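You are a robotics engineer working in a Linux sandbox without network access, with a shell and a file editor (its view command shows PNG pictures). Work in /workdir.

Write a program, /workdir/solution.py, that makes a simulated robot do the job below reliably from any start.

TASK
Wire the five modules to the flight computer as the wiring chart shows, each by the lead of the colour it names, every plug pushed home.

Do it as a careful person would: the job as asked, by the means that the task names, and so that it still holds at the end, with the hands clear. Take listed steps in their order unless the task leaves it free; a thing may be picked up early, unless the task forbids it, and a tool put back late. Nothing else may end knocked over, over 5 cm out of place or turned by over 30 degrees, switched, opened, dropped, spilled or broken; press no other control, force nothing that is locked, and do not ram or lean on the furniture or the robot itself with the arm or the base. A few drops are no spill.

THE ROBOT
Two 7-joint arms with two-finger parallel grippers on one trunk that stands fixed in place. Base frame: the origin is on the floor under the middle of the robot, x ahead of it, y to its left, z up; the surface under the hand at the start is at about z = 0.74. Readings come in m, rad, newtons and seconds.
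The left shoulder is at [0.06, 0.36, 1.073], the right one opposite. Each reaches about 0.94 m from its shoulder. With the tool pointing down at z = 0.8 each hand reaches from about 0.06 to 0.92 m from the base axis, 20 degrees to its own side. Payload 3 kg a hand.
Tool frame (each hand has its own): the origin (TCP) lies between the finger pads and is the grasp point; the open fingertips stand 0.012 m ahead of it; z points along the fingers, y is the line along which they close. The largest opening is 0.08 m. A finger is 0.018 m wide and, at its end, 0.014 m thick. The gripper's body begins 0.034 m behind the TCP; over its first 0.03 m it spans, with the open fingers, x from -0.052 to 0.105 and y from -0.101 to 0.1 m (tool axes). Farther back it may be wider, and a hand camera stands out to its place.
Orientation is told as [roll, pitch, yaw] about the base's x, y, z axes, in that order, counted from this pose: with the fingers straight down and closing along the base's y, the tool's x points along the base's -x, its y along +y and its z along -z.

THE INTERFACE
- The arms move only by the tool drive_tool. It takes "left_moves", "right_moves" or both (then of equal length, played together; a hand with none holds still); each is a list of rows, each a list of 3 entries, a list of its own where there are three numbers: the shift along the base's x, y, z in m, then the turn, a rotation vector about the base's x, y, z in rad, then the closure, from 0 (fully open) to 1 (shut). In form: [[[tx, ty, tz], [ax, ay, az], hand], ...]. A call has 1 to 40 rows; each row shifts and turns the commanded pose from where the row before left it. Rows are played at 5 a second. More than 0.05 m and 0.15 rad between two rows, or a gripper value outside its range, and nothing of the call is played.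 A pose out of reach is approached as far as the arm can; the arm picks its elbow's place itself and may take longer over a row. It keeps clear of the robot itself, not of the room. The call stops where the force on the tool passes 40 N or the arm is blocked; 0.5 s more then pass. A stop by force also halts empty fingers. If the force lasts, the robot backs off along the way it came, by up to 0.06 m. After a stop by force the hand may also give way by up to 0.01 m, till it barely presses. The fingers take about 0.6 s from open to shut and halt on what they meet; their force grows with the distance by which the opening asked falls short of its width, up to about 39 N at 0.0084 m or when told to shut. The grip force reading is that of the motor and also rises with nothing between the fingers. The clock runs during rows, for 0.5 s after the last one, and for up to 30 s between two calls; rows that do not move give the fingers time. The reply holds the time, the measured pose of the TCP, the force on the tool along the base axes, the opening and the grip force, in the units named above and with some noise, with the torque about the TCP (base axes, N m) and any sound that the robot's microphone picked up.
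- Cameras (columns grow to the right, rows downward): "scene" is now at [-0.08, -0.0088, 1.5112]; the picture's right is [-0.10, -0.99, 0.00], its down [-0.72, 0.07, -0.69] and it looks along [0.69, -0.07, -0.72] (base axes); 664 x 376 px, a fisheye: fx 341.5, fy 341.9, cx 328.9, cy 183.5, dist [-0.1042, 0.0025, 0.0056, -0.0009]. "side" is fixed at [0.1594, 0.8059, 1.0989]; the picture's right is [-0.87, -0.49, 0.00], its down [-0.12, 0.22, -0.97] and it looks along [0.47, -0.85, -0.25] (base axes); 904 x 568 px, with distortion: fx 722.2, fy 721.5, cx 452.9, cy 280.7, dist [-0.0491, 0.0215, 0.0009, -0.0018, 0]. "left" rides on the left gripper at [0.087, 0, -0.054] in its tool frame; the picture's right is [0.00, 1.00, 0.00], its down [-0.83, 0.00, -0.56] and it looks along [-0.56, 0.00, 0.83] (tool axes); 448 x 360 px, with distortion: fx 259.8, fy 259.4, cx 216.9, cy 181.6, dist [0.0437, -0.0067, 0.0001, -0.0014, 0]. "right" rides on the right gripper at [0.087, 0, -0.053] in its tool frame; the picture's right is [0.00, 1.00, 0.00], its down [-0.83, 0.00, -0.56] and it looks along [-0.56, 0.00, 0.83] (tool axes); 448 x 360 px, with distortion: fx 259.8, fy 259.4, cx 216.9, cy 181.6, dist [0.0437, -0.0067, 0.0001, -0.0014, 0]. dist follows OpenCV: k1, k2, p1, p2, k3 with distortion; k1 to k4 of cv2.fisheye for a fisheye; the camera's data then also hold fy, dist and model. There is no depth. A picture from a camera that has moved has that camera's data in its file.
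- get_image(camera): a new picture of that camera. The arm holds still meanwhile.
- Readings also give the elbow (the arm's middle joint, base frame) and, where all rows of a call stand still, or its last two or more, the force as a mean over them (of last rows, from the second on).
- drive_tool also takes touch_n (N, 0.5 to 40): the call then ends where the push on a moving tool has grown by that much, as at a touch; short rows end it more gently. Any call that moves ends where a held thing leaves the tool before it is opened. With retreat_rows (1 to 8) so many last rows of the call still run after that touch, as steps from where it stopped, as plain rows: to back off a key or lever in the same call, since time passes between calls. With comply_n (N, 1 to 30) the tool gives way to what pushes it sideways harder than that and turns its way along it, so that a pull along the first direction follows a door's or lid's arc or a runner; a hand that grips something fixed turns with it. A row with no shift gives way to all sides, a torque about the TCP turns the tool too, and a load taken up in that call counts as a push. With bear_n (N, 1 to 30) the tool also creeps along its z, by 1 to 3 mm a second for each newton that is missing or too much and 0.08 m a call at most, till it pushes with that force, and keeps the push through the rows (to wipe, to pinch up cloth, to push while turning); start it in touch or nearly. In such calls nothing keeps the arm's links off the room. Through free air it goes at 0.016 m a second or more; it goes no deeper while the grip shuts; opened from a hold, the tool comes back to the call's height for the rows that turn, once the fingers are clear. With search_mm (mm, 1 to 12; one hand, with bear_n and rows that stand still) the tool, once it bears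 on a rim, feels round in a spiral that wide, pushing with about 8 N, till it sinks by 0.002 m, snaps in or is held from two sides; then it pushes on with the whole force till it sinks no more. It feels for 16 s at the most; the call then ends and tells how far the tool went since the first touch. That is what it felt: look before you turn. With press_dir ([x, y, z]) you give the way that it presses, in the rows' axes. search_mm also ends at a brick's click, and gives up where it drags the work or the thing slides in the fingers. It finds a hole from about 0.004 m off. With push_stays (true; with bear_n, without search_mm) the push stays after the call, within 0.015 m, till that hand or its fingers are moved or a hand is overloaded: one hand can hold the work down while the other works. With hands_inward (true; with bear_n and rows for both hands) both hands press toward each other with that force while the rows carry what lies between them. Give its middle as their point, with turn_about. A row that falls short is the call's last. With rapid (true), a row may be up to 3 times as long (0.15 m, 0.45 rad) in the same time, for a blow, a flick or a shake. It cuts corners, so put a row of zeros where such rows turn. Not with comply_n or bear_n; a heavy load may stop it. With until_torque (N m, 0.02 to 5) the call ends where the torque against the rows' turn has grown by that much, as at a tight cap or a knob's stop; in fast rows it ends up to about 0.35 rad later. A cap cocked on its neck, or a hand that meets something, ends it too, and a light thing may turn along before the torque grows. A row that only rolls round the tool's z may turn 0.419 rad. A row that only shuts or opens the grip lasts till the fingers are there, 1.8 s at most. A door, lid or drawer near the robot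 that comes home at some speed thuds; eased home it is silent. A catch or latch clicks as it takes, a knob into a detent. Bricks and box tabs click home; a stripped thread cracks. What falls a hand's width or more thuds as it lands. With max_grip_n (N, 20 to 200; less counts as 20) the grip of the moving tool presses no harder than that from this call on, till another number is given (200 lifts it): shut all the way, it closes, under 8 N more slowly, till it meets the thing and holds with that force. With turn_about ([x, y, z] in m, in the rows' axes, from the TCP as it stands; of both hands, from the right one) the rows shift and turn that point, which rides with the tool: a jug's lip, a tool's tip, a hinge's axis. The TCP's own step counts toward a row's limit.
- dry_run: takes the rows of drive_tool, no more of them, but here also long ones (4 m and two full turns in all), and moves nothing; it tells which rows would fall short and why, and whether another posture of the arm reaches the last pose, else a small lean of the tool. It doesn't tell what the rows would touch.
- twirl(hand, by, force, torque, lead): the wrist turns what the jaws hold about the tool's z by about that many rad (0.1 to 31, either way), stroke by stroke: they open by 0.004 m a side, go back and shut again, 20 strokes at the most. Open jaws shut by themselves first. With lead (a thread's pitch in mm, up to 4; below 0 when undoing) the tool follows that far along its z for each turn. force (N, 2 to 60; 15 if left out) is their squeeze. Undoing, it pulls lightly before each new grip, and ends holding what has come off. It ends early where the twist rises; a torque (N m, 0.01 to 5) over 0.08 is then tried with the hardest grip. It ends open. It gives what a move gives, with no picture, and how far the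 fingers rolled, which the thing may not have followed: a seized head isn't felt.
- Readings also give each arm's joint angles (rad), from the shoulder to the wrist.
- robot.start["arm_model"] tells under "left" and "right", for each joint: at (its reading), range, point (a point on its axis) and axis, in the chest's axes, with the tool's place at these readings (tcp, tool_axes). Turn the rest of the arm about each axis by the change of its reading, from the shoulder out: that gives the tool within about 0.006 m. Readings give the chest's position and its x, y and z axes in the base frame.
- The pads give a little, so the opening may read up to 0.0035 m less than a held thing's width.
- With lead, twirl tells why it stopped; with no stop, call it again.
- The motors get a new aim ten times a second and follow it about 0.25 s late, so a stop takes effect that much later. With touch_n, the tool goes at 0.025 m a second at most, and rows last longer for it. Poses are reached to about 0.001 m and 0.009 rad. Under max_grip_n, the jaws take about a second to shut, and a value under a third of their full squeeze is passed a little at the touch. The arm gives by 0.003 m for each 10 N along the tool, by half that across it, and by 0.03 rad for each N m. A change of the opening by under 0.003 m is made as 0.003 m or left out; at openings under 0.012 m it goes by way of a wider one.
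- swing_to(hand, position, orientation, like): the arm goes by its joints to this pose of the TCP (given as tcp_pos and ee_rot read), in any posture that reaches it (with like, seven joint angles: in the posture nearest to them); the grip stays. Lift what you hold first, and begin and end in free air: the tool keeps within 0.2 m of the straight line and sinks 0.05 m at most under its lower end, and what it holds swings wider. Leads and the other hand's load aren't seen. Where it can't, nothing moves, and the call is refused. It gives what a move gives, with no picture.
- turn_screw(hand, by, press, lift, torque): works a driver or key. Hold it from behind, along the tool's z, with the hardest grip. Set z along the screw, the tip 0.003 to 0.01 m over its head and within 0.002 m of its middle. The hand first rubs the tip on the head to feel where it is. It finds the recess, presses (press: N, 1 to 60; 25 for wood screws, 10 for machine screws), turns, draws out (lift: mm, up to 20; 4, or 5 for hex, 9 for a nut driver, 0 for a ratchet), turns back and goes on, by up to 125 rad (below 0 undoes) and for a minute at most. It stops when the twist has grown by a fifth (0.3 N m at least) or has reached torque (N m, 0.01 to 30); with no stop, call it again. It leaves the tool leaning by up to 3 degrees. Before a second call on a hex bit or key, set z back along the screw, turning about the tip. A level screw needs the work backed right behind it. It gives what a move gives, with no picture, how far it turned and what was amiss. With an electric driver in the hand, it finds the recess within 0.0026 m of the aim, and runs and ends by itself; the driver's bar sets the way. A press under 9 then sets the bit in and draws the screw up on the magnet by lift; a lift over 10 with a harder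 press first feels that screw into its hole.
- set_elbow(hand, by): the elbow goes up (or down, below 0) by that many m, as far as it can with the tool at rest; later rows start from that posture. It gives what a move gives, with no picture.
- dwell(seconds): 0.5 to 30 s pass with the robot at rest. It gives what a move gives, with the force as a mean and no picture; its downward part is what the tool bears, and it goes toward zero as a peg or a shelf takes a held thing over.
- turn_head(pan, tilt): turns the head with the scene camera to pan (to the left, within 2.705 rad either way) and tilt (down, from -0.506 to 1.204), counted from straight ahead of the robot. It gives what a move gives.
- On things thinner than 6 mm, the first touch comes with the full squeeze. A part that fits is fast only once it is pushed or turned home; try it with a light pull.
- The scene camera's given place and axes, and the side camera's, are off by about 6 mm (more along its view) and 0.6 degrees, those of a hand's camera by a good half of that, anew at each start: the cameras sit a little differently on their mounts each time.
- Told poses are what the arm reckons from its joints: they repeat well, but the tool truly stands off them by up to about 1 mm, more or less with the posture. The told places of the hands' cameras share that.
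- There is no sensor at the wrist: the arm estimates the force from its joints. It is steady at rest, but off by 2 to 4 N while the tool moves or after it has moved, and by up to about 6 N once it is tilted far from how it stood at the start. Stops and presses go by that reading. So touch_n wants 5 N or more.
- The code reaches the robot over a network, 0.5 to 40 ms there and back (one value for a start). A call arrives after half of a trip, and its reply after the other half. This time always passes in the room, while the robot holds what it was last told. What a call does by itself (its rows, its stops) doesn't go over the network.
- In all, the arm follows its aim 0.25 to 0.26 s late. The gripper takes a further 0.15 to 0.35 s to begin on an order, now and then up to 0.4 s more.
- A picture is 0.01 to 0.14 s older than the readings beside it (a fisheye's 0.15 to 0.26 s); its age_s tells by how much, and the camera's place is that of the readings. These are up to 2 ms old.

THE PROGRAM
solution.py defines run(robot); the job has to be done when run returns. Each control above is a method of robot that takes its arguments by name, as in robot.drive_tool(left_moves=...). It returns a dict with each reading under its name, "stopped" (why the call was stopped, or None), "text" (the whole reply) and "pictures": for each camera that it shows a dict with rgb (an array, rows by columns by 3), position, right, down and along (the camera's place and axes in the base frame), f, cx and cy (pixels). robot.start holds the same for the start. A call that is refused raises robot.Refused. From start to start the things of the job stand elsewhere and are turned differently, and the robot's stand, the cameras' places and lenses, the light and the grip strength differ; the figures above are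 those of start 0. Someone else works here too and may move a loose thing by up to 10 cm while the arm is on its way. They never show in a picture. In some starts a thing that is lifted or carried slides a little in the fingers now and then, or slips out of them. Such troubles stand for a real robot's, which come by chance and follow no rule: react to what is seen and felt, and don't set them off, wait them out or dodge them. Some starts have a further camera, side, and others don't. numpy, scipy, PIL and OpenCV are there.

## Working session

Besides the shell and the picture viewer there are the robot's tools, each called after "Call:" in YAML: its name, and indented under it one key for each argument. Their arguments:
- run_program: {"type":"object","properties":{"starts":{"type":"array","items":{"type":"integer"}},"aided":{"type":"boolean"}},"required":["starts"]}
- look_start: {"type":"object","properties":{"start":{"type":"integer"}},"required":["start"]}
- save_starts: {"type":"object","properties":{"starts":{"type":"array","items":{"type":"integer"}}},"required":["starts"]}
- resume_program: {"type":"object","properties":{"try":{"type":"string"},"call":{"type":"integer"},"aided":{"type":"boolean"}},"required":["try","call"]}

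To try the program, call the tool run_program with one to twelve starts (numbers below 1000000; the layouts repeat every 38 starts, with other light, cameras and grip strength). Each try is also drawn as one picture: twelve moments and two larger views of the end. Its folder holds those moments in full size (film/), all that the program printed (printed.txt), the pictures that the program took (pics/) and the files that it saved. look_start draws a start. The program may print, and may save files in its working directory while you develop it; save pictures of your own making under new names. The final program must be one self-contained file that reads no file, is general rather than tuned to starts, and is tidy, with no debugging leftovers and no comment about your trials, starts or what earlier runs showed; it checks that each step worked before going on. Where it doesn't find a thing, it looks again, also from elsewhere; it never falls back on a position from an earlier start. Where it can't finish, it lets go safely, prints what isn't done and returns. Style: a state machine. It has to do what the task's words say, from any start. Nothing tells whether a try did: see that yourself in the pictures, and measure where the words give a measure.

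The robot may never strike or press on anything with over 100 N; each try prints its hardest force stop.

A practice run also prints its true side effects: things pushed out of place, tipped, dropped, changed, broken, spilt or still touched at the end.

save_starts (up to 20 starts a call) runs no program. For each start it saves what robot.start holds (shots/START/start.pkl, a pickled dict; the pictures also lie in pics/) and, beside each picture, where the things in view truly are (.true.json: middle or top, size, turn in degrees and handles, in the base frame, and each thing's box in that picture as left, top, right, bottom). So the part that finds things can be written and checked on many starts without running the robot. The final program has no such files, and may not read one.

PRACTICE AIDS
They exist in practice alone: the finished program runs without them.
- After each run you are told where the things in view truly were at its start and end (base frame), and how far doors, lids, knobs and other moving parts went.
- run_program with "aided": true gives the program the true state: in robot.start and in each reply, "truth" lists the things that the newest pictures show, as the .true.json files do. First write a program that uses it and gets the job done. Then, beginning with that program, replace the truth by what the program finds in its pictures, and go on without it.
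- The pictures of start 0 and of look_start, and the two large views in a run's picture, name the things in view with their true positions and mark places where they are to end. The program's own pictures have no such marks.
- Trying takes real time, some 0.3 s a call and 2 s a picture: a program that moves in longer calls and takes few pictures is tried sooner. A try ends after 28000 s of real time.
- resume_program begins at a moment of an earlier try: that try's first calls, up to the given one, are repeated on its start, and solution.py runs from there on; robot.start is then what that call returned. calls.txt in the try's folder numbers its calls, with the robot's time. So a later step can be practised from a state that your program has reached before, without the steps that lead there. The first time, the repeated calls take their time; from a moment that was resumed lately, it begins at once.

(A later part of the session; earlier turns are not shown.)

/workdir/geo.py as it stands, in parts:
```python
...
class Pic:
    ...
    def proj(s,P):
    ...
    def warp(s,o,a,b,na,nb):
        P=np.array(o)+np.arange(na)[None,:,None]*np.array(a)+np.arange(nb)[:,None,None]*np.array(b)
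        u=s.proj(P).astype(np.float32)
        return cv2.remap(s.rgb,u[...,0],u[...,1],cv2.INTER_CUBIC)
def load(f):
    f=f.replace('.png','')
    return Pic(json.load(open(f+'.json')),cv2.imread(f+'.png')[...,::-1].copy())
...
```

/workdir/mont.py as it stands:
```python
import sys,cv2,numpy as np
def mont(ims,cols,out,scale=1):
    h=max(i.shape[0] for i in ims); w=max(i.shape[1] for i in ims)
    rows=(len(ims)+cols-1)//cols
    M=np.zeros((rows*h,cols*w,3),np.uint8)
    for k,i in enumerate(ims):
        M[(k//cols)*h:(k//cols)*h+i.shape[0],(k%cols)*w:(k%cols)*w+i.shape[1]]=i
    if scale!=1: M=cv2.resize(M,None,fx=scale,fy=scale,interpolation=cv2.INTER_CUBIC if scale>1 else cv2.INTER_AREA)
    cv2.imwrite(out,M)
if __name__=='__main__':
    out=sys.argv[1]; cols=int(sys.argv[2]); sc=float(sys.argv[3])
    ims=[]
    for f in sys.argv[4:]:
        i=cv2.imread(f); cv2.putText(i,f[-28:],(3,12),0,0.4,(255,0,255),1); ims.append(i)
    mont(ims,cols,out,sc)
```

View /workdir/v/a.png

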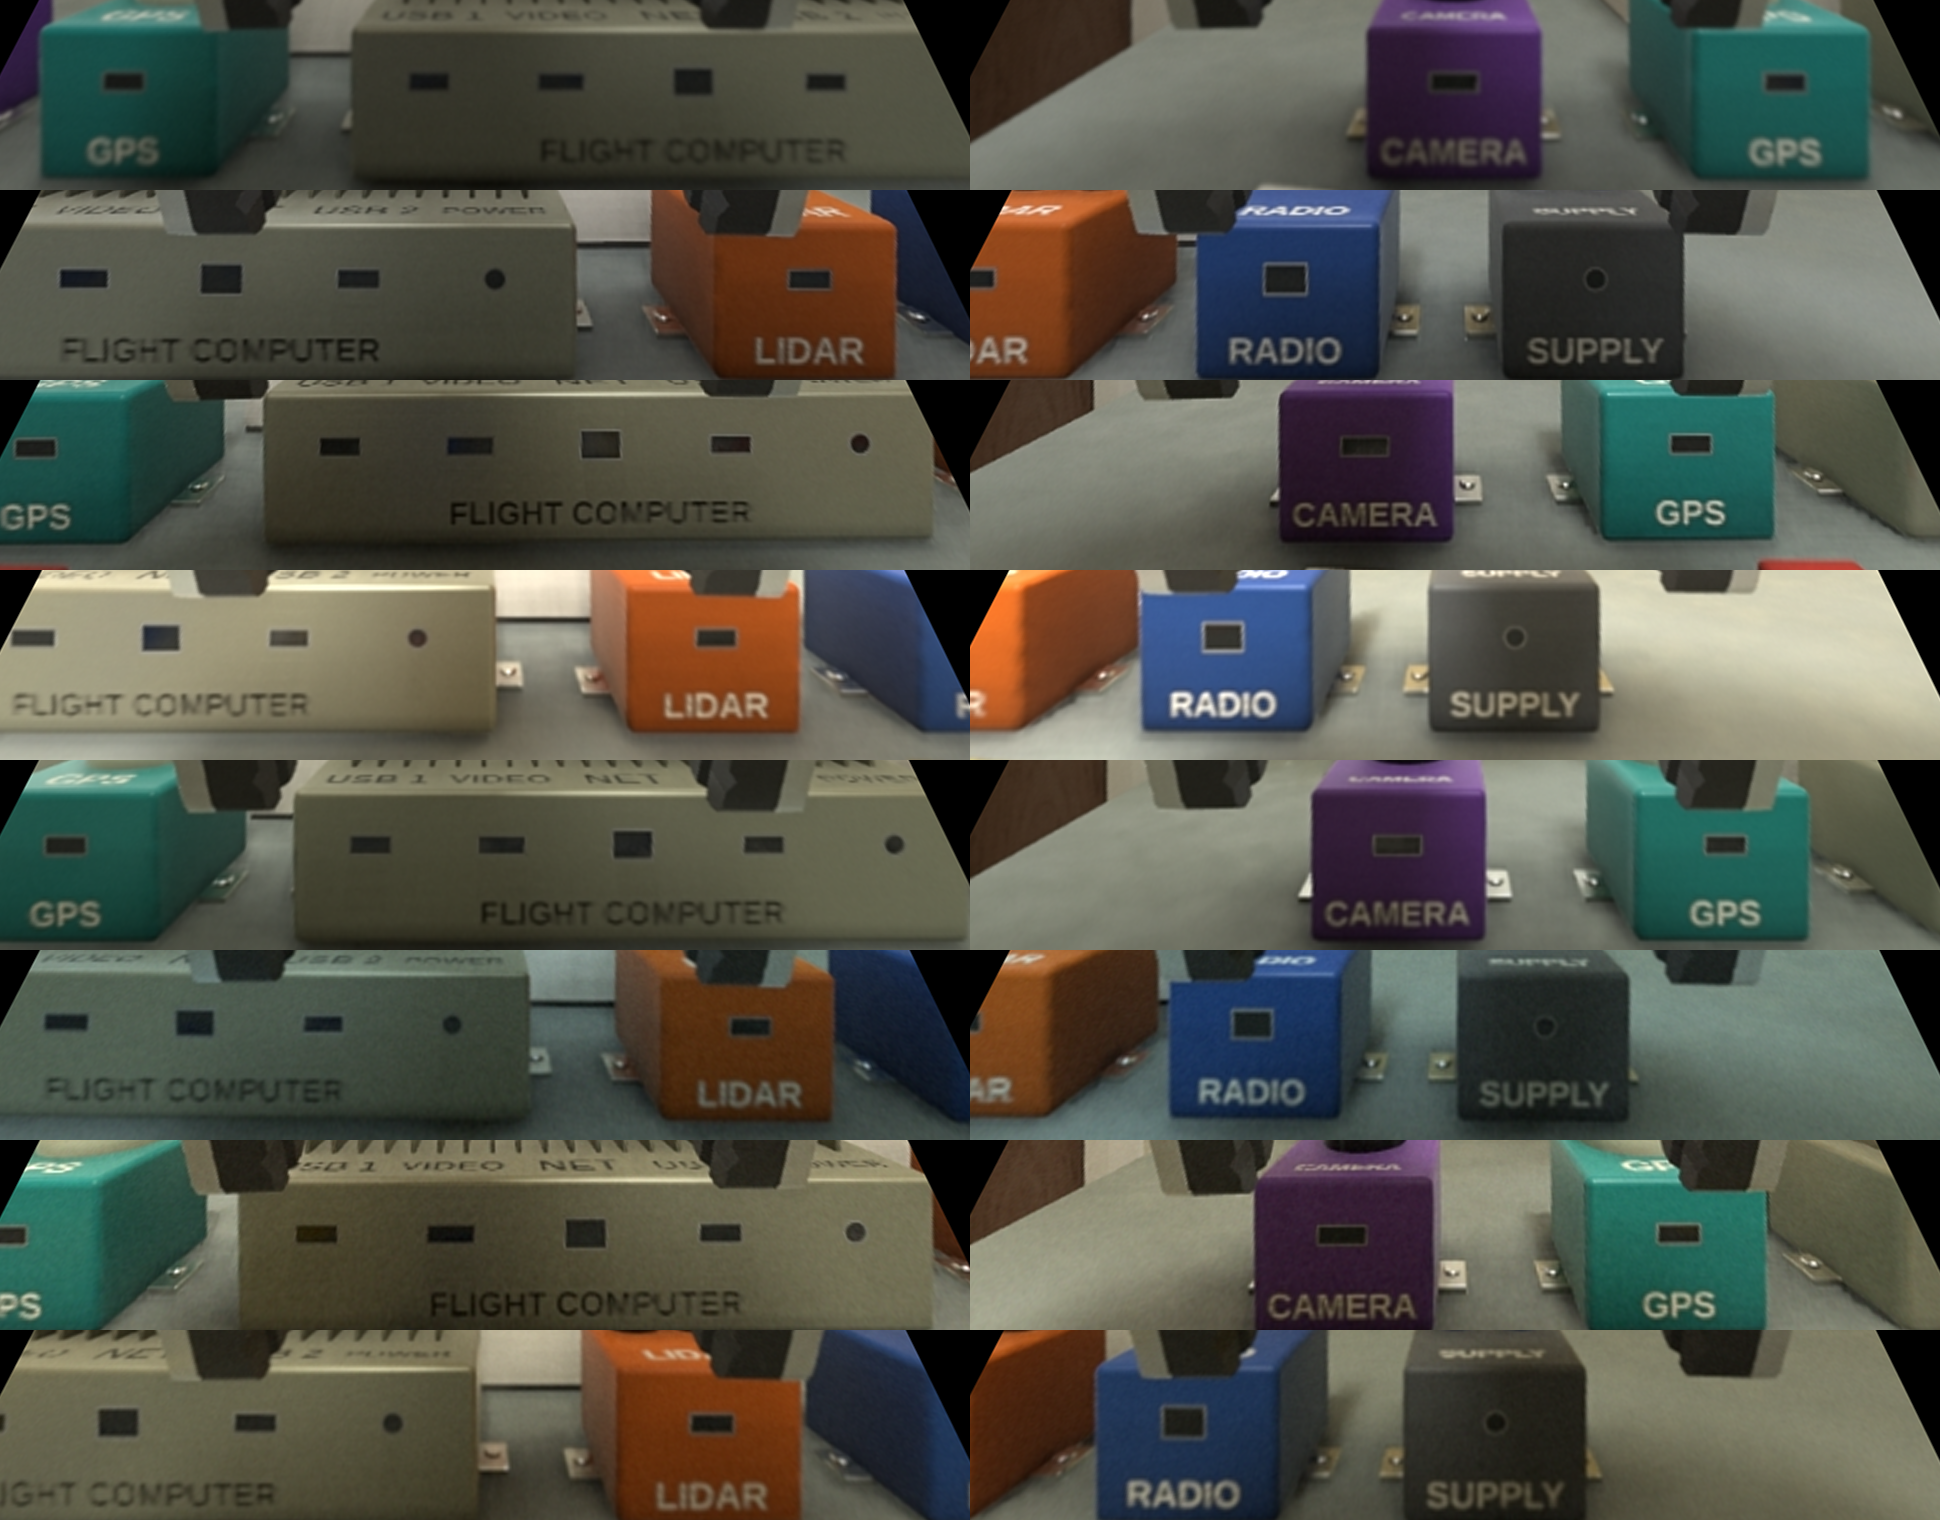

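```bash
cd /workdir; cat > ba.py <<'E'
import pickle,cv2,numpy as np,copy,sys
from geo import *
from mont import mont
from lib0 import rot_of
from scipy.spatial.transform import Rotation as Rot
from scipy.optimize import least_squares
from scipy.ndimage import maximum_filter
PX=.00025
SH={'usb':(.013,.0055),'video':(.015,.0058),'net':(.0125,.009),'round':(.0065,None)}
def kernels(w,h):
    K=np.zeros((4,2,49,73),np.float32); t=np.linspace(-1,1,41)
    for k,(nx,ny) in enumerate([(1,0),(-1,0),(0,1),(0,-1)]):
        if h is None:
            a=np.arctan2(ny,nx)+t*np.pi/4; n=np.c_[np.cos(a),np.sin(a)]; p=n*w/2
        else:
            n=np.tile([nx,ny],(41,1)); p=(n+.75*t[:,None]*[-ny,nx])*[w/2,h/2]
        i=np.round(p/PX).astype(int)+[36,24]
        for c in(0,1): np.add.at(K[k,c],(i[:,1],i[:,0]),n[:,c]/41)
    return K
KER={k:kernels(*v) for k,v in SH.items()}
def detect(p,x0,slope,ylo,yhi,dz=.012):
    na=int((yhi-ylo)/PX); nb=int((2*dz+.012)/PX)
    o=np.array([x0+slope*yhi,yhi,.774+dz+.006]); a=np.array([-slope*PX,-PX,0]); b=np.array([0,0,-PX])
    im=p.warp(o,a,b,na,nb).astype(np.float32).mean(2)
    lg=cv2.GaussianBlur(np.log(im+12),(0,0),1.3); gx=cv2.Sobel(lg,-1,1,0)/8; gy=cv2.Sobel(lg,-1,0,1)/8
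    S=[]
    for k,K in KER.items():
        s=np.stack([cv2.filter2D(gx,-1,K[j,0])+cv2.filter2D(gy,-1,K[j,1]) for j in range(4)])
        S.append(np.prod(np.maximum(s,0),0)**.25)
    S=np.array(S); M=S.max(0); out=[]
    for r,c in zip(*np.nonzero((M==maximum_filter(M,81))&(M>.008))):
        if not(24<r<nb-24 and 36<c<na-36): continue
        k=S[:,r,c].argmax(); s=S[k]
        dc=.5*(s[r,c-1]-s[r,c+1])/(s[r,c-1]-2*s[r,c]+s[r,c+1]); dr=.5*(s[r-1,c]-s[r+1,c])/(s[r-1,c]-2*s[r,c]+s[r+1,c])
        X=o+a*(c+dc)+b*(r+dr); uv=p.proj(X)
        if not(15<uv[0]<433 and 8<uv[1]<250): continue
        out.append((list(KER)[k],s[r,c],X,uv))
    return out
def fixed(p,q):
    c=copy.copy(p); c.p=p.p+q[:3]@p.R; c.R=Rot.from_rotvec(q[3:6]).as_matrix().T@p.R
    if len(q)>6: c.K=p.K.copy(); c.K[0,0]*=1+q[6]; c.K[1,1]*=1+q[6]; c.K[0,2]+=q[7]*260; c.K[1,2]+=q[8]*260
    return c
if __name__=='__main__':
  res={}
  for s,c in((0,[.909,.017]),(2,[.851,.04]),(9,[.804,0]),(19,[.959,-.119])):
    d=pickle.load(open(f'runs/009_start{s}/survey.pkl','rb'))
    for h in('left','right'):
        obs=[]
        for x in d:
            if x['hand']!=h or x['tag'] in('grip',): continue
            p=Pic(x['pic'])
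            for k,sc,X,uv in detect(p,c[0]-.174,0,p.p[1]-.25,p.p[1]+.25,.016):
                if np.linalg.norm(X-p.p)<.3: obs.append((p,k,sc,X,uv,x['tag']))
        obs.sort(key=lambda o:-o[3][1]); G=[]
        for o in obs:
            if G and G[-1][-1][3][1]-o[3][1]<.012: G[-1].append(o)
            else: G.append([o])
        G=[g for g in G if len(g)>=3]
        for NQ in(6,9):
            def f(x):
                return np.r_[np.concatenate([fixed(o[0],x[:NQ]).proj(x[NQ+3*i:NQ+3+3*i])-o[4] for i,g in enumerate(G) for o in g])/.3,x[:NQ]/.01]
            r=least_squares(f,np.r_[np.zeros(NQ),np.concatenate([np.median([o[3] for o in g],0) for g in G])],x_scale=.001,loss='cauchy')
            e=r.fun[:-NQ]*.3; cov=np.linalg.inv(r.jac.T@r.jac)
            print(s,h,'q',np.round(r.x[:NQ]*1e3,1),'sd',np.round(np.sqrt(np.diag(cov))[:NQ]*1e3,1),'med',np.round(np.median(abs(e)),2),'n',len(e)//2,'out',(abs(e)>1).sum())
            if NQ==6:
                res[s,h]=r.x[:6]
                for i,g in enumerate(G): print('    ',np.round(r.x[6+3*i:9+3*i]*1e3,1),' '.join(f'{o[1][0]}{o[2]*1000:.0f}' for o in g))
  pickle.dump(res,open('ba.pkl','wb'))
E
time python3 ba.py
```

```text
0 left q [ 2.3 -1.1 -2.  -6.6  1.9 -1.4] sd [0.4 0.6 0.2 1.9 1.4 0.6] med 0.17 n 90 out 57
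     [734.7 335.1 773.7] u77 u44 u38 u52
     [735.6 289.7 781.1] r21 r9 r17 r10 r13
     [736.7 252.6 767. ] r25 r14 r10
     [734.7 225.  773.7] u77 u40 u74 u41 u76 u44
     [735.4 172.2 773.7] r9 r10 r11 r21 r20 r11 r12 r16 r15 r18 r14 r16 r18 r27 r17 r10
     [734.7 123.1 773.8] u100 u54 u53 u82 u63 u109 u55 u68 u54 u76 u87
     [734.7  79.2 773.8] r8 r68 u51 u74 v60 u75 u53 u70 v83 u86 v81
     [734.7  35.2 773.9] n82 n96 n76 u57 n61 n70 n95 n80 n84 r9
     [734.4  -8.8 774. ] u89 u86 u94 u91 u55 u69 u68 u71 r9 r10
     [734.5 -52.7 774. ] r95 r73 r76 r50 r63 r57 r53
     [736.6 -96.6 770.8] r22 r20 r15 r15 r17 r14 r20
0 left q [ 2.  -1.1 -1.7 -4.2  1.7 -1.4 -1.8 -1.4 -2.5] sd [0.5 0.6 0.8 3.8 1.4 0.6 4.  1.9 4. ] med 0.16 n 90 out 57
0 right q [-0.1  2.2  2.9 -3.6 -4.8 -0.2] sd [0.4 0.5 0.2 2.  1.5 0.8] med 0.2 n 87 out 72
     [737.2 163.2 773.1] r21 r18 r24 r34 r29 r26 r18
     [734.8 124.  773.4] u113 u161 u128 u113 u116 u120 u124
     [734.8  80.1 773.4] v192 v110 v149 v117 v100 v141 v141 v128
     [735.   36.1 773.2] r10 n114 n168 n135 n109 n124 n128 n143 n123 n179
     [735.   -8.  773.3] u107 u151 u142 u131 u142 u123 u128 u156 u143
     [740.  -74.7 770.9] r175 r104 r104 r143 r9 r105 r117 r122 r130 r162 r164 r9 r10 r18 r28 r27 r29 r24 r19 r15 r17 v40 r18 r32 r8 r8
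     [ 735.3 -154.   773.1] u93 u152 u123 u142 u87
     [ 746.8 -193.5  763.8] r24 r11 r18 r24 r21
     [ 735.1 -253.9  773.3] n168 n111 n149 n85
     [ 737.3 -292.   770.1] r25 r25 r30 r22 r19 r18
0 right q [-0.4  2.2  2.5 -1.9 -5.4 -0.2  1.6 -2.  -1.9] sd [0.5 0.5 0.9 4.  1.6 0.8 4.4 2.2 4.2] med 0.17 n 87 out 72
2 left q [ 0.1 -1.   5.3 -2.8 -0.8  5.8] sd [0.4 0.5 0.2 1.7 1.4 0.6] med 0.21 n 110 out 90
     [684.2 385.6 773.6] v66 v115 u103 u71
     [681.6 298.7 763.6] r40 r43 r21 r11
     [684.5 275.6 773.5] r15 u173 u132 u156 v17 u129 u151
     [680.8 219.6 768.3] r27 r14 r18 r33 r22 r15 v23 r25 v23 r33 r15 r27 r34 r13 r22 r16
     [684.8 173.6 773.4] u112 u220 u126 u179 u163 u111 u127 u126
     [684.7 129.7 773.4] r24 u108 v129 v174 v97 v34 v142 v112 v145 u125 v27 v183 u35 r27 v120 u126 n39 u39 u27 u34
     [684.7  85.6 773.5] n106 n185 n167 r41 n42 n178 n147 n151 n153 n145 n151 u32 r42 u53 u43 n29 u47
     [684.4  41.7 773.5] u104 u160 u191 u175 r41 u117 u175 r51 u144 u179 r45 r51 u178 r54
     [684.6  -2.2 773.4] r121 r115 r161 r97 r122 r125 r124 r151
     [684.8 -31.1 760.1] r28 r19 r10 r38 r24 r24 r57
     [ 684.9 -104.3  773.3] u31 u84 u109 u118 u159
2 left q [-0.2 -1.   4.9 -1.7 -1.3  5.9  1.7 -1.8 -1.1] sd [0.5 0.5 0.9 3.9 1.6 0.6 4.5 1.7 3.9] med 0.19 n 110 out 90
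2 right q [-1.7 -0.7  1.9  1.2  4.1 -2.3] sd [0.3 0.5 0.2 1.7 1.2 0.6] med 0.14 n 103 out 80
     [691.  212.8 761.2] r16 r17 r20 r21 r19
     [684.3 173.  773.1] u115 u101 u76 u69 u76
     [684.1 129.  773.2] r28 v97 v83 v95 u113 u96 u81 u97 u26 u24 v23
     [684.5  85.1 773. ] n118 n66 n112 n90 n97 n76 n103 n119 r30 v33 n64 r23 u31 u25
     [684.4  41.  773.1] u102 u94 u109 u111 r38 u76 u114 u121 u98 r37 r28 u72 r29
     [684.4  -3.  773.1] r79 r99 r78 r87 r77 r99 r107 r89 r66 r92
     [673.1 -32.3 769.5] r10 r10 r30 r29 r19 r12 r19 r20 r20 r20 r15 v21 r12
     [ 684.3 -105.1  773.4] r19 u62 r16 u74 r14 u72 u91 u99 u74 u112 u59
     [ 678.  -133.8  775. ] n17 r18 r19 r19 r23 r33 r24
     [ 678.2 -161.1  774. ] r26 r23 r28
     [ 678.1 -176.4  769.1] r15 r18 v18
     [ 684.4 -205.   773.5] u52 n79 v35 n82
     [ 676.4 -244.6  776.9] r20 n22 r15 u22
2 right q [-1.7 -0.6  1.9  1.5  4.  -2.2 -0.1 -0.3  0.3] sd [0.5 0.5 0.9 4.  1.4 0.6 4.3 1.9 4.2] med 0.14 n 103 out 81
9 left q [ 1.3  2.2  0.  -5.4  0.7  1. ] sd [0.4 0.6 0.2 2.1 1.4 0.6] med 0.15 n 95 out 49
     [634.1 335.8 773.5] v58 u59 v58 u52
     [642.  300.  754.7] r22 r20 r10 r15
     [638.5 253.5 764.5] r32 r23 r16 r10 r13
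     [634.3 226.  773.5] u113 u66 u48 u74 u99
     [627.3 197.5 771.3] r11 r13 r18 r23
     [634.9 163.3 773.9] r28 r48 r18 r14 r22 r26 r29 r9 r19 r16 r21
     [634.7 124.  773.2] u77 u121 u91 u105 u97 u80 u105 u93 u86
     [634.9  80.  773.2] v111 v127 u88 v102 v92 v83 v105 v115 v118 u100 u106
     [634.8  35.9 773.4] n107 n96 n143 n110 n92 n107 n116 n136 n123 n102
     [634.9  -8.2 773.3] u111 u84 u122 u110 u88 u114 u107 u112 u107 u121 r10
     [635.  -52.2 773.3] r89 r110 r115 r77 r98 r90 r100 r89 r121 r8
     [630.2 -96.9 770.6] r17 r18 r30 r15 r21 u18 r17 r15
     [ 635.7 -154.7  772.9] u102 u78 u130
9 left q [  0.6   2.2   0.4   4.9   0.5   1.   -4.1  -3.  -12.1] sd [0.5 0.5 1.  2.4 1.4 0.6 4.9 1.9 3.8] med 0.14 n 95 out 46
9 right q [ 1.1 -1.1 -2.1 -4.  -3.4 -6.4] sd [0.5 0.7 0.3 2.2 1.6 0.8] med 7.3 n 120 out 148
     [667.4 188.7 749.1] r25 r20 r26 r32 r25
     [634.1 122.5 773.7] u103 u76 u82 u73 u71
     [634.3  78.6 773.5] r12 v69 v95 v86 u86 v72 u93 u74 u114 r11
     [634.4 -53.5 773.6] n107 n97 n95 n98 n85 n72 n92 n101 n67 r24 r13 r13 r11 u102 u90 u85 u93 u85 u71 u99 u101 u63 r28 r13 r10 r11 r11 r12 r87 r78 r93 r83 r83 r70 r100 r13 r83 r62 r9 r97 r13 r19 r11 r22 r21 r22 r17 r28 r39 r16 v19 r19 r11 r25 r57 r26 r10 r8
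     [ 634.1 -155.5  773.7] u51 u62 u66 r16 r12 u93 u74 r13 u85 u67 r13 v9
     [ 633.2 -196.2  769.9] r17 r26 r28 r10 v35 r22 r21 r27 r12
     [ 629.4 -288.5  774.2] r19 u47 n76 u48 n78 r15 r19 r16 r22 r25 r26 r26 r16 r19 r18
     [ 627.5 -332.2  765.8] r16 r13 r22
     [ 634.3 -355.5  773.4] r42 r40 r31
9 right q [ 0.9 -1.2 -2.4  0.2 -3.6 -6.3  0.8 -0.8 -5. ] sd [0.8 0.7 1.  4.7 1.6 0.8 5.3 2.3 4.9] med 7.33 n 120 out 148
19 left q [ 1.8  2.6 -1.1 -4.4  7.7  3.3] sd [0.4 0.5 0.2 2.  1.4 0.6] med 0.2 n 100 out 84
     [784.2 235.6 773.3] v89 v123 v115
     [798.1 198.8 752.4] r21 r23 r13
     [794.3 158.3 777.9] r19 r18 u12 r34 r19 r21 r13
     [784.3 125.6 773.2] u94 u93 u175 u110
     [785.9  68.1 772.5] r10 r10 r14 r27 u11 r28 r12 r26 r19 r22 r20 r38 r48 r27 r30 r23 r28 r41 r25 r12 n8
     [784.2  23.6 773.5] u121 u106 u106 u153 u156 u205 u104 u124
     [784.1 -20.3 773.4] v232 v157 v171 v131 v143 u108 v145 v177 v152 r118 v92
     [784.3 -64.4 773.3] n155 n175 n200 n165 n161 n138 n156 n183 n128
     [ 784.2 -108.4  773.3] u178 u197 u170 u132 u125 u174 u132 u150 u103
     [ 783.7 -165.3  773.4] r9 r148 r152 r167 r140 r134 r137 r107 r137 r9 n12 r22 r18 r42 r12 r25 r29 r26 v23 r25
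     [ 784.2 -254.3  773.2] r8 u181 u129 u115 u91
19 left q [ 1.5  2.5 -1.  -3.3  7.3  3.5 -1.2 -1.7 -1.7] sd [0.5 0.5 0.9 4.  1.5 0.6 4.5 1.8 4. ] med 0.15 n 100 out 72
19 right q [ 1.2  4.3  2.5  1.2  3.9 -3. ] sd [0.4 0.5 0.2 2.  1.6 0.8] med 3.84 n 109 out 121
     [780.9  57.3 775.2] r26 r26 r19 r23
     [783.6  23.3 773.9] u71 u80 u85 u120 u75
     [783.6 -20.6 773.9] v83 v158 v84 v113 v124 v102 v68
     [783.7 -64.6 773.8] r9 r9 r9 n138 n87 n141 n107 n110 n132 n115 n129
     [ 783.8 -108.7  773.7] u75 u136 u94 u107 u111 u92 u122 u119 u155
     [ 791.  -191.9  770.4] r13 r10 r72 r98 r8 r77 r118 r92 r100 r127 r98 r106 r10 r13 r9 r20 r17 r17 r20 r18 r24 r17 r29 r22 r18 r28 n20 r17 r28 r16 r12 r18 r38 r13
     [ 784.1 -254.5  773.8] u73 u123 u80 u135 u68 u97 u79
     [ 789.4 -302.2  779. ] r9 r24 r20 r22 r27 r29 r15 r20 r26 r28 r27 r32 r27 r11 r10 r17
     [ 784.  -354.4  773.8] n124 n68 n115 n69
     [ 787.5 -397.2  773.6] r10 r13 r12 r27 r18 r17 r23 r20 r33 r28 r23 n10
19 right q [ 1.2  4.1  2.1  0.6  2.9 -2.6  1.5 -1.  -0.2] sd [0.6 0.5 1.  4.3 1.9 0.8 5.1 2.6 4.4] med 3.64 n 109 out 121
real	2m18.589s
user	3m2.860s
sys	0m1.747s
```

```bash
cd /workdir; ls; echo ------; cat lib0.py; echo ------; cat geo.py; echo -----; cat mont.py; echo -----; cat ba.py
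```

```text
ba.pkl
ba.py
c.py
c2.py
cal1.py
cal2.py
geo.py
lib0.py
mont.py
pad.npy
pics
runs
shots
solution.py
start0
v
------
import numpy as np, json
from scipy.spatial.transform import Rotation as Rot
R0=np.diag([-1.,1,-1])
def rot_of(rpy): return Rot.from_euler('xyz',rpy).as_matrix()@R0
class Arm:
    def __init__(s,robot):
        s.quiet=False; s.r=robot; s.last=robot.start
        s.pos={h:np.array(robot.start[h+'_tcp_pos']) for h in('left','right')}
        s.R={h:rot_of(robot.start[h+'_ee_rot']) for h in('left','right')}
        s.g={h:1-robot.start[h+'_opening']/0.08 for h in('left','right')}
        s.g={h:min(1,max(0,v)) for h,v in s.g.items()}
    def go(s,h,p=None,rpy=None,g=None,step=0.04,n=None,**kw):
        p=s.pos[h] if p is None else np.array(p,float)
        R=s.R[h] if rpy is None else rot_of(rpy)
        g=s.g[h] if g is None else g
        d=p-s.pos[h]; w=Rot.from_matrix(R@s.R[h].T).as_rotvec()
        n=n or int(max(1,np.ceil(np.linalg.norm(d)/step),np.ceil(np.linalg.norm(w)/0.14)))
        rows=[[(d/n).tolist(),(w/n).tolist(),g] for _ in range(n)]
        o=s.r.drive_tool(**{h+'_moves':rows},**kw)
        s.pos[h]=p; s.R[h]=R; s.g[h]=g; s.last=o
        if o['stopped']:
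            s.pos[h]=np.array(o[h+'_tcp_pos']); s.R[h]=rot_of(o[h+'_ee_rot'])
        if not s.quiet: print(h,'t',o['time_s'],'goal',np.round(p,4),'at',o[h+'_tcp_pos'],o[h+'_ee_rot'],'F',o[h+'_contact_force'],'op',o[h+'_opening'],o[h+'_grasp_force'],'stop',o['stopped'],list(o.get('pictures',{})))
        return o
def plugs(o,c):
    return [t for t in o['truth'] if t['name']==c+' plug']
def pp(o,c): return [(t['centre'],t['yaw'],t['tilt'],t['foot_top_z'][1]) for t in plugs(o,c)]
def sound(o):
    return [l for l in o['text'].split('\n') if not l.startswith(('left','right','chest','head','time','stopped'))]
def wrap(a): return (a+np.pi)%(2*np.pi)-np.pi
------
import cv2,json,numpy as np
class Pic:
    def __init__(s,d,rgb=None):
        s.rgb=d['rgb'] if rgb is None else rgb
        s.p=np.array(d['position'],float)
        M=np.array([d['right'],d['down'],d['along']],float)
        u,_,vt=np.linalg.svd(M); s.R=u@vt
        s.K=np.array([[d['f'],0,d['cx']],[0,d['fy'],d['cy']],[0,0,1.]]); s.dist=np.array(d['dist'],float); s.fish=d['model']=='fisheye'
    def proj(s,P):
        P=np.asarray(P,float); sh=P.shape[:-1]
        C=((P.reshape(-1,3)-s.p)@s.R.T)
        if s.fish: u=cv2.fisheye.projectPoints(C.reshape(-1,1,3),np.zeros(3),np.zeros(3),s.K,s.dist)[0]
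        else:
            x=C[:,0]/C[:,2]; y=C[:,1]/C[:,2]; r=x*x+y*y; k1,k2,p1,p2,k3=s.dist
            g=1+r*(k1+r*(k2+r*k3))
            u=np.stack([s.K[0,0]*(x*g+2*p1*x*y+p2*(r+2*x*x))+s.K[0,2],s.K[1,1]*(y*g+p1*(r+2*y*y)+2*p2*x*y)+s.K[1,2]],1)
        return u.reshape(sh+(2,))
    def ray(s,uv):
        uv=np.asarray(uv,float).reshape(-1,1,2)
        n=(cv2.fisheye.undistortPoints if s.fish else cv2.undistortPoints)(uv,s.K,s.dist).reshape(-1,2)
        d=np.c_[n,np.ones(len(n))]@s.R
        return d/np.linalg.norm(d,axis=1,keepdims=True)
    def on(s,uv,axis,val):
        d=s.ray(uv); return s.p+d*((val-s.p[axis])/d[:,axis])[:,None]
    def warp(s,o,a,b,na,nb):
        P=np.array(o)+np.arange(na)[None,:,None]*np.array(a)+np.arange(nb)[:,None,None]*np.array(b)
        u=s.proj(P).astype(np.float32)
        return cv2.remap(s.rgb,u[...,0],u[...,1],cv2.INTER_CUBIC)
def load(f):
    f=f.replace('.png','')
    return Pic(json.load(open(f+'.json')),cv2.imread(f+'.png')[...,::-1].copy())
def tri(obs):
    A=np.zeros((3,3));b=np.zeros(3)
    for p,uv in obs:
        d=p.ray(uv)[0]; M=np.eye(3)-np.outer(d,d); A+=M; b+=M@p.p
    X=np.linalg.solve(A,b)
    return X,[np.round(p.proj(X)-uv,1) for p,uv in obs]
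def save(f,rgb): cv2.imwrite(f,np.ascontiguousarray(rgb[...,::-1]))
-----
import sys,cv2,numpy as np
def mont(ims,cols,out,scale=1):
    h=max(i.shape[0] for i in ims); w=max(i.shape[1] for i in ims)
    rows=(len(ims)+cols-1)//cols
    M=np.zeros((rows*h,cols*w,3),np.uint8)
    for k,i in enumerate(ims):
        M[(k//cols)*h:(k//cols)*h+i.shape[0],(k%cols)*w:(k%cols)*w+i.shape[1]]=i
    if scale!=1: M=cv2.resize(M,None,fx=scale,fy=scale,interpolation=cv2.INTER_CUBIC if scale>1 else cv2.INTER_AREA)
    cv2.imwrite(out,M)
if __name__=='__main__':
    out=sys.argv[1]; cols=int(sys.argv[2]); sc=float(sys.argv[3])
    ims=[]
    for f in sys.argv[4:]:
        i=cv2.imread(f); cv2.putText(i,f[-28:],(3,12),0,0.4,(255,0,255),1); ims.append(i)
    mont(ims,cols,out,sc)
-----
import pickle,cv2,numpy as np,copy,sys
from geo import *
from mont import mont
from lib0 import rot_of
from scipy.spatial.transform import Rotation as Rot
from scipy.optimize import least_squares
from scipy.ndimage import maximum_filter
PX=.00025
SH={'usb':(.013,.0055),'video':(.015,.0058),'net':(.0125,.009),'round':(.0065,None)}
def kernels(w,h):
    K=np.zeros((4,2,49,73),np.float32); t=np.linspace(-1,1,41)
    for k,(nx,ny) in enumerate([(1,0),(-1,0),(0,1),(0,-1)]):
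        if h is None:
            a=np.arctan2(ny,nx)+t*np.pi/4; n=np.c_[np.cos(a),np.sin(a)]; p=n*w/2
        else:
            n=np.tile([nx,ny],(41,1)); p=(n+.75*t[:,None]*[-ny,nx])*[w/2,h/2]
        i=np.round(p/PX).astype(int)+[36,24]
        for c in(0,1): np.add.at(K[k,c],(i[:,1],i[:,0]),n[:,c]/41)
    return K
KER={k:kernels(*v) for k,v in SH.items()}
def detect(p,x0,slope,ylo,yhi,dz=.012):
    na=int((yhi-ylo)/PX); nb=int((2*dz+.012)/PX)
    o=np.array([x0+slope*yhi,yhi,.774+dz+.006]); a=np.array([-slope*PX,-PX,0]); b=np.array([0,0,-PX])
    im=p.warp(o,a,b,na,nb).astype(np.float32).mean(2)
    lg=cv2.GaussianBlur(np.log(im+12),(0,0),1.3); gx=cv2.Sobel(lg,-1,1,0)/8; gy=cv2.Sobel(lg,-1,0,1)/8
    S=[]
    for k,K in KER.items():
        s=np.stack([cv2.filter2D(gx,-1,K[j,0])+cv2.filter2D(gy,-1,K[j,1]) for j in range(4)])
        S.append(np.prod(np.maximum(s,0),0)**.25)
    S=np.array(S); M=S.max(0); out=[]
    for r,c in zip(*np.nonzero((M==maximum_filter(M,81))&(M>.008))):
        if not(24<r<nb-24 and 36<c<na-36): continue
        k=S[:,r,c].argmax(); s=S[k]
        dc=.5*(s[r,c-1]-s[r,c+1])/(s[r,c-1]-2*s[r,c]+s[r,c+1]); dr=.5*(s[r-1,c]-s[r+1,c])/(s[r-1,c]-2*s[r,c]+s[r+1,c])
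        X=o+a*(c+dc)+b*(r+dr); uv=p.proj(X)
        if not(15<uv[0]<433 and 8<uv[1]<250): continue
        out.append((list(KER)[k],s[r,c],X,uv))
    return out
def fixed(p,q):
    c=copy.copy(p); c.p=p.p+q[:3]@p.R; c.R=Rot.from_rotvec(q[3:6]).as_matrix().T@p.R
    if len(q)>6: c.K=p.K.copy(); c.K[0,0]*=1+q[6]; c.K[1,1]*=1+q[6]; c.K[0,2]+=q[7]*260; c.K[1,2]+=q[8]*260
    return c
if __name__=='__main__':
  res={}
  for s,c in((0,[.909,.017]),(2,[.851,.04]),(9,[.804,0]),(19,[.959,-.119])):
    d=pickle.load(open(f'runs/009_start{s}/survey.pkl','rb'))
    for h in('left','right'):
        obs=[]
        for x in d:
            if x['hand']!=h or x['tag'] in('grip',): continue
            p=Pic(x['pic'])
            for k,sc,X,uv in detect(p,c[0]-.174,0,p.p[1]-.25,p.p[1]+.25,.016):
                if np.linalg.norm(X-p.p)<.3: obs.append((p,k,sc,X,uv,x['tag']))
        obs.sort(key=lambda o:-o[3][1]); G=[]
        for o in obs:
            if G and G[-1][-1][3][1]-o[3][1]<.012: G[-1].append(o)
            else: G.append([o])
        G=[g for g in G if len(g)>=3]
        for NQ in(6,9):
            def f(x):
                return np.r_[np.concatenate([fixed(o[0],x[:NQ]).proj(x[NQ+3*i:NQ+3+3*i])-o[4] for i,g in enumerate(G) for o in g])/.3,x[:NQ]/.01]
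            r=least_squares(f,np.r_[np.zeros(NQ),np.concatenate([np.median([o[3] for o in g],0) for g in G])],x_scale=.001,loss='cauchy')
            e=r.fun[:-NQ]*.3; cov=np.linalg.inv(r.jac.T@r.jac)
            print(s,h,'q',np.round(r.x[:NQ]*1e3,1),'sd',np.round(np.sqrt(np.diag(cov))[:NQ]*1e3,1),'med',np.round(np.median(abs(e)),2),'n',len(e)//2,'out',(abs(e)>1).sum())
            if NQ==6:
                res[s,h]=r.x[:6]
                for i,g in enumerate(G): print('    ',np.round(r.x[6+3*i:9+3*i]*1e3,1),' '.join(f'{o[1][0]}{o[2]*1000:.0f}' for o in g))
  pickle.dump(res,open('ba.pkl','wb'))
```

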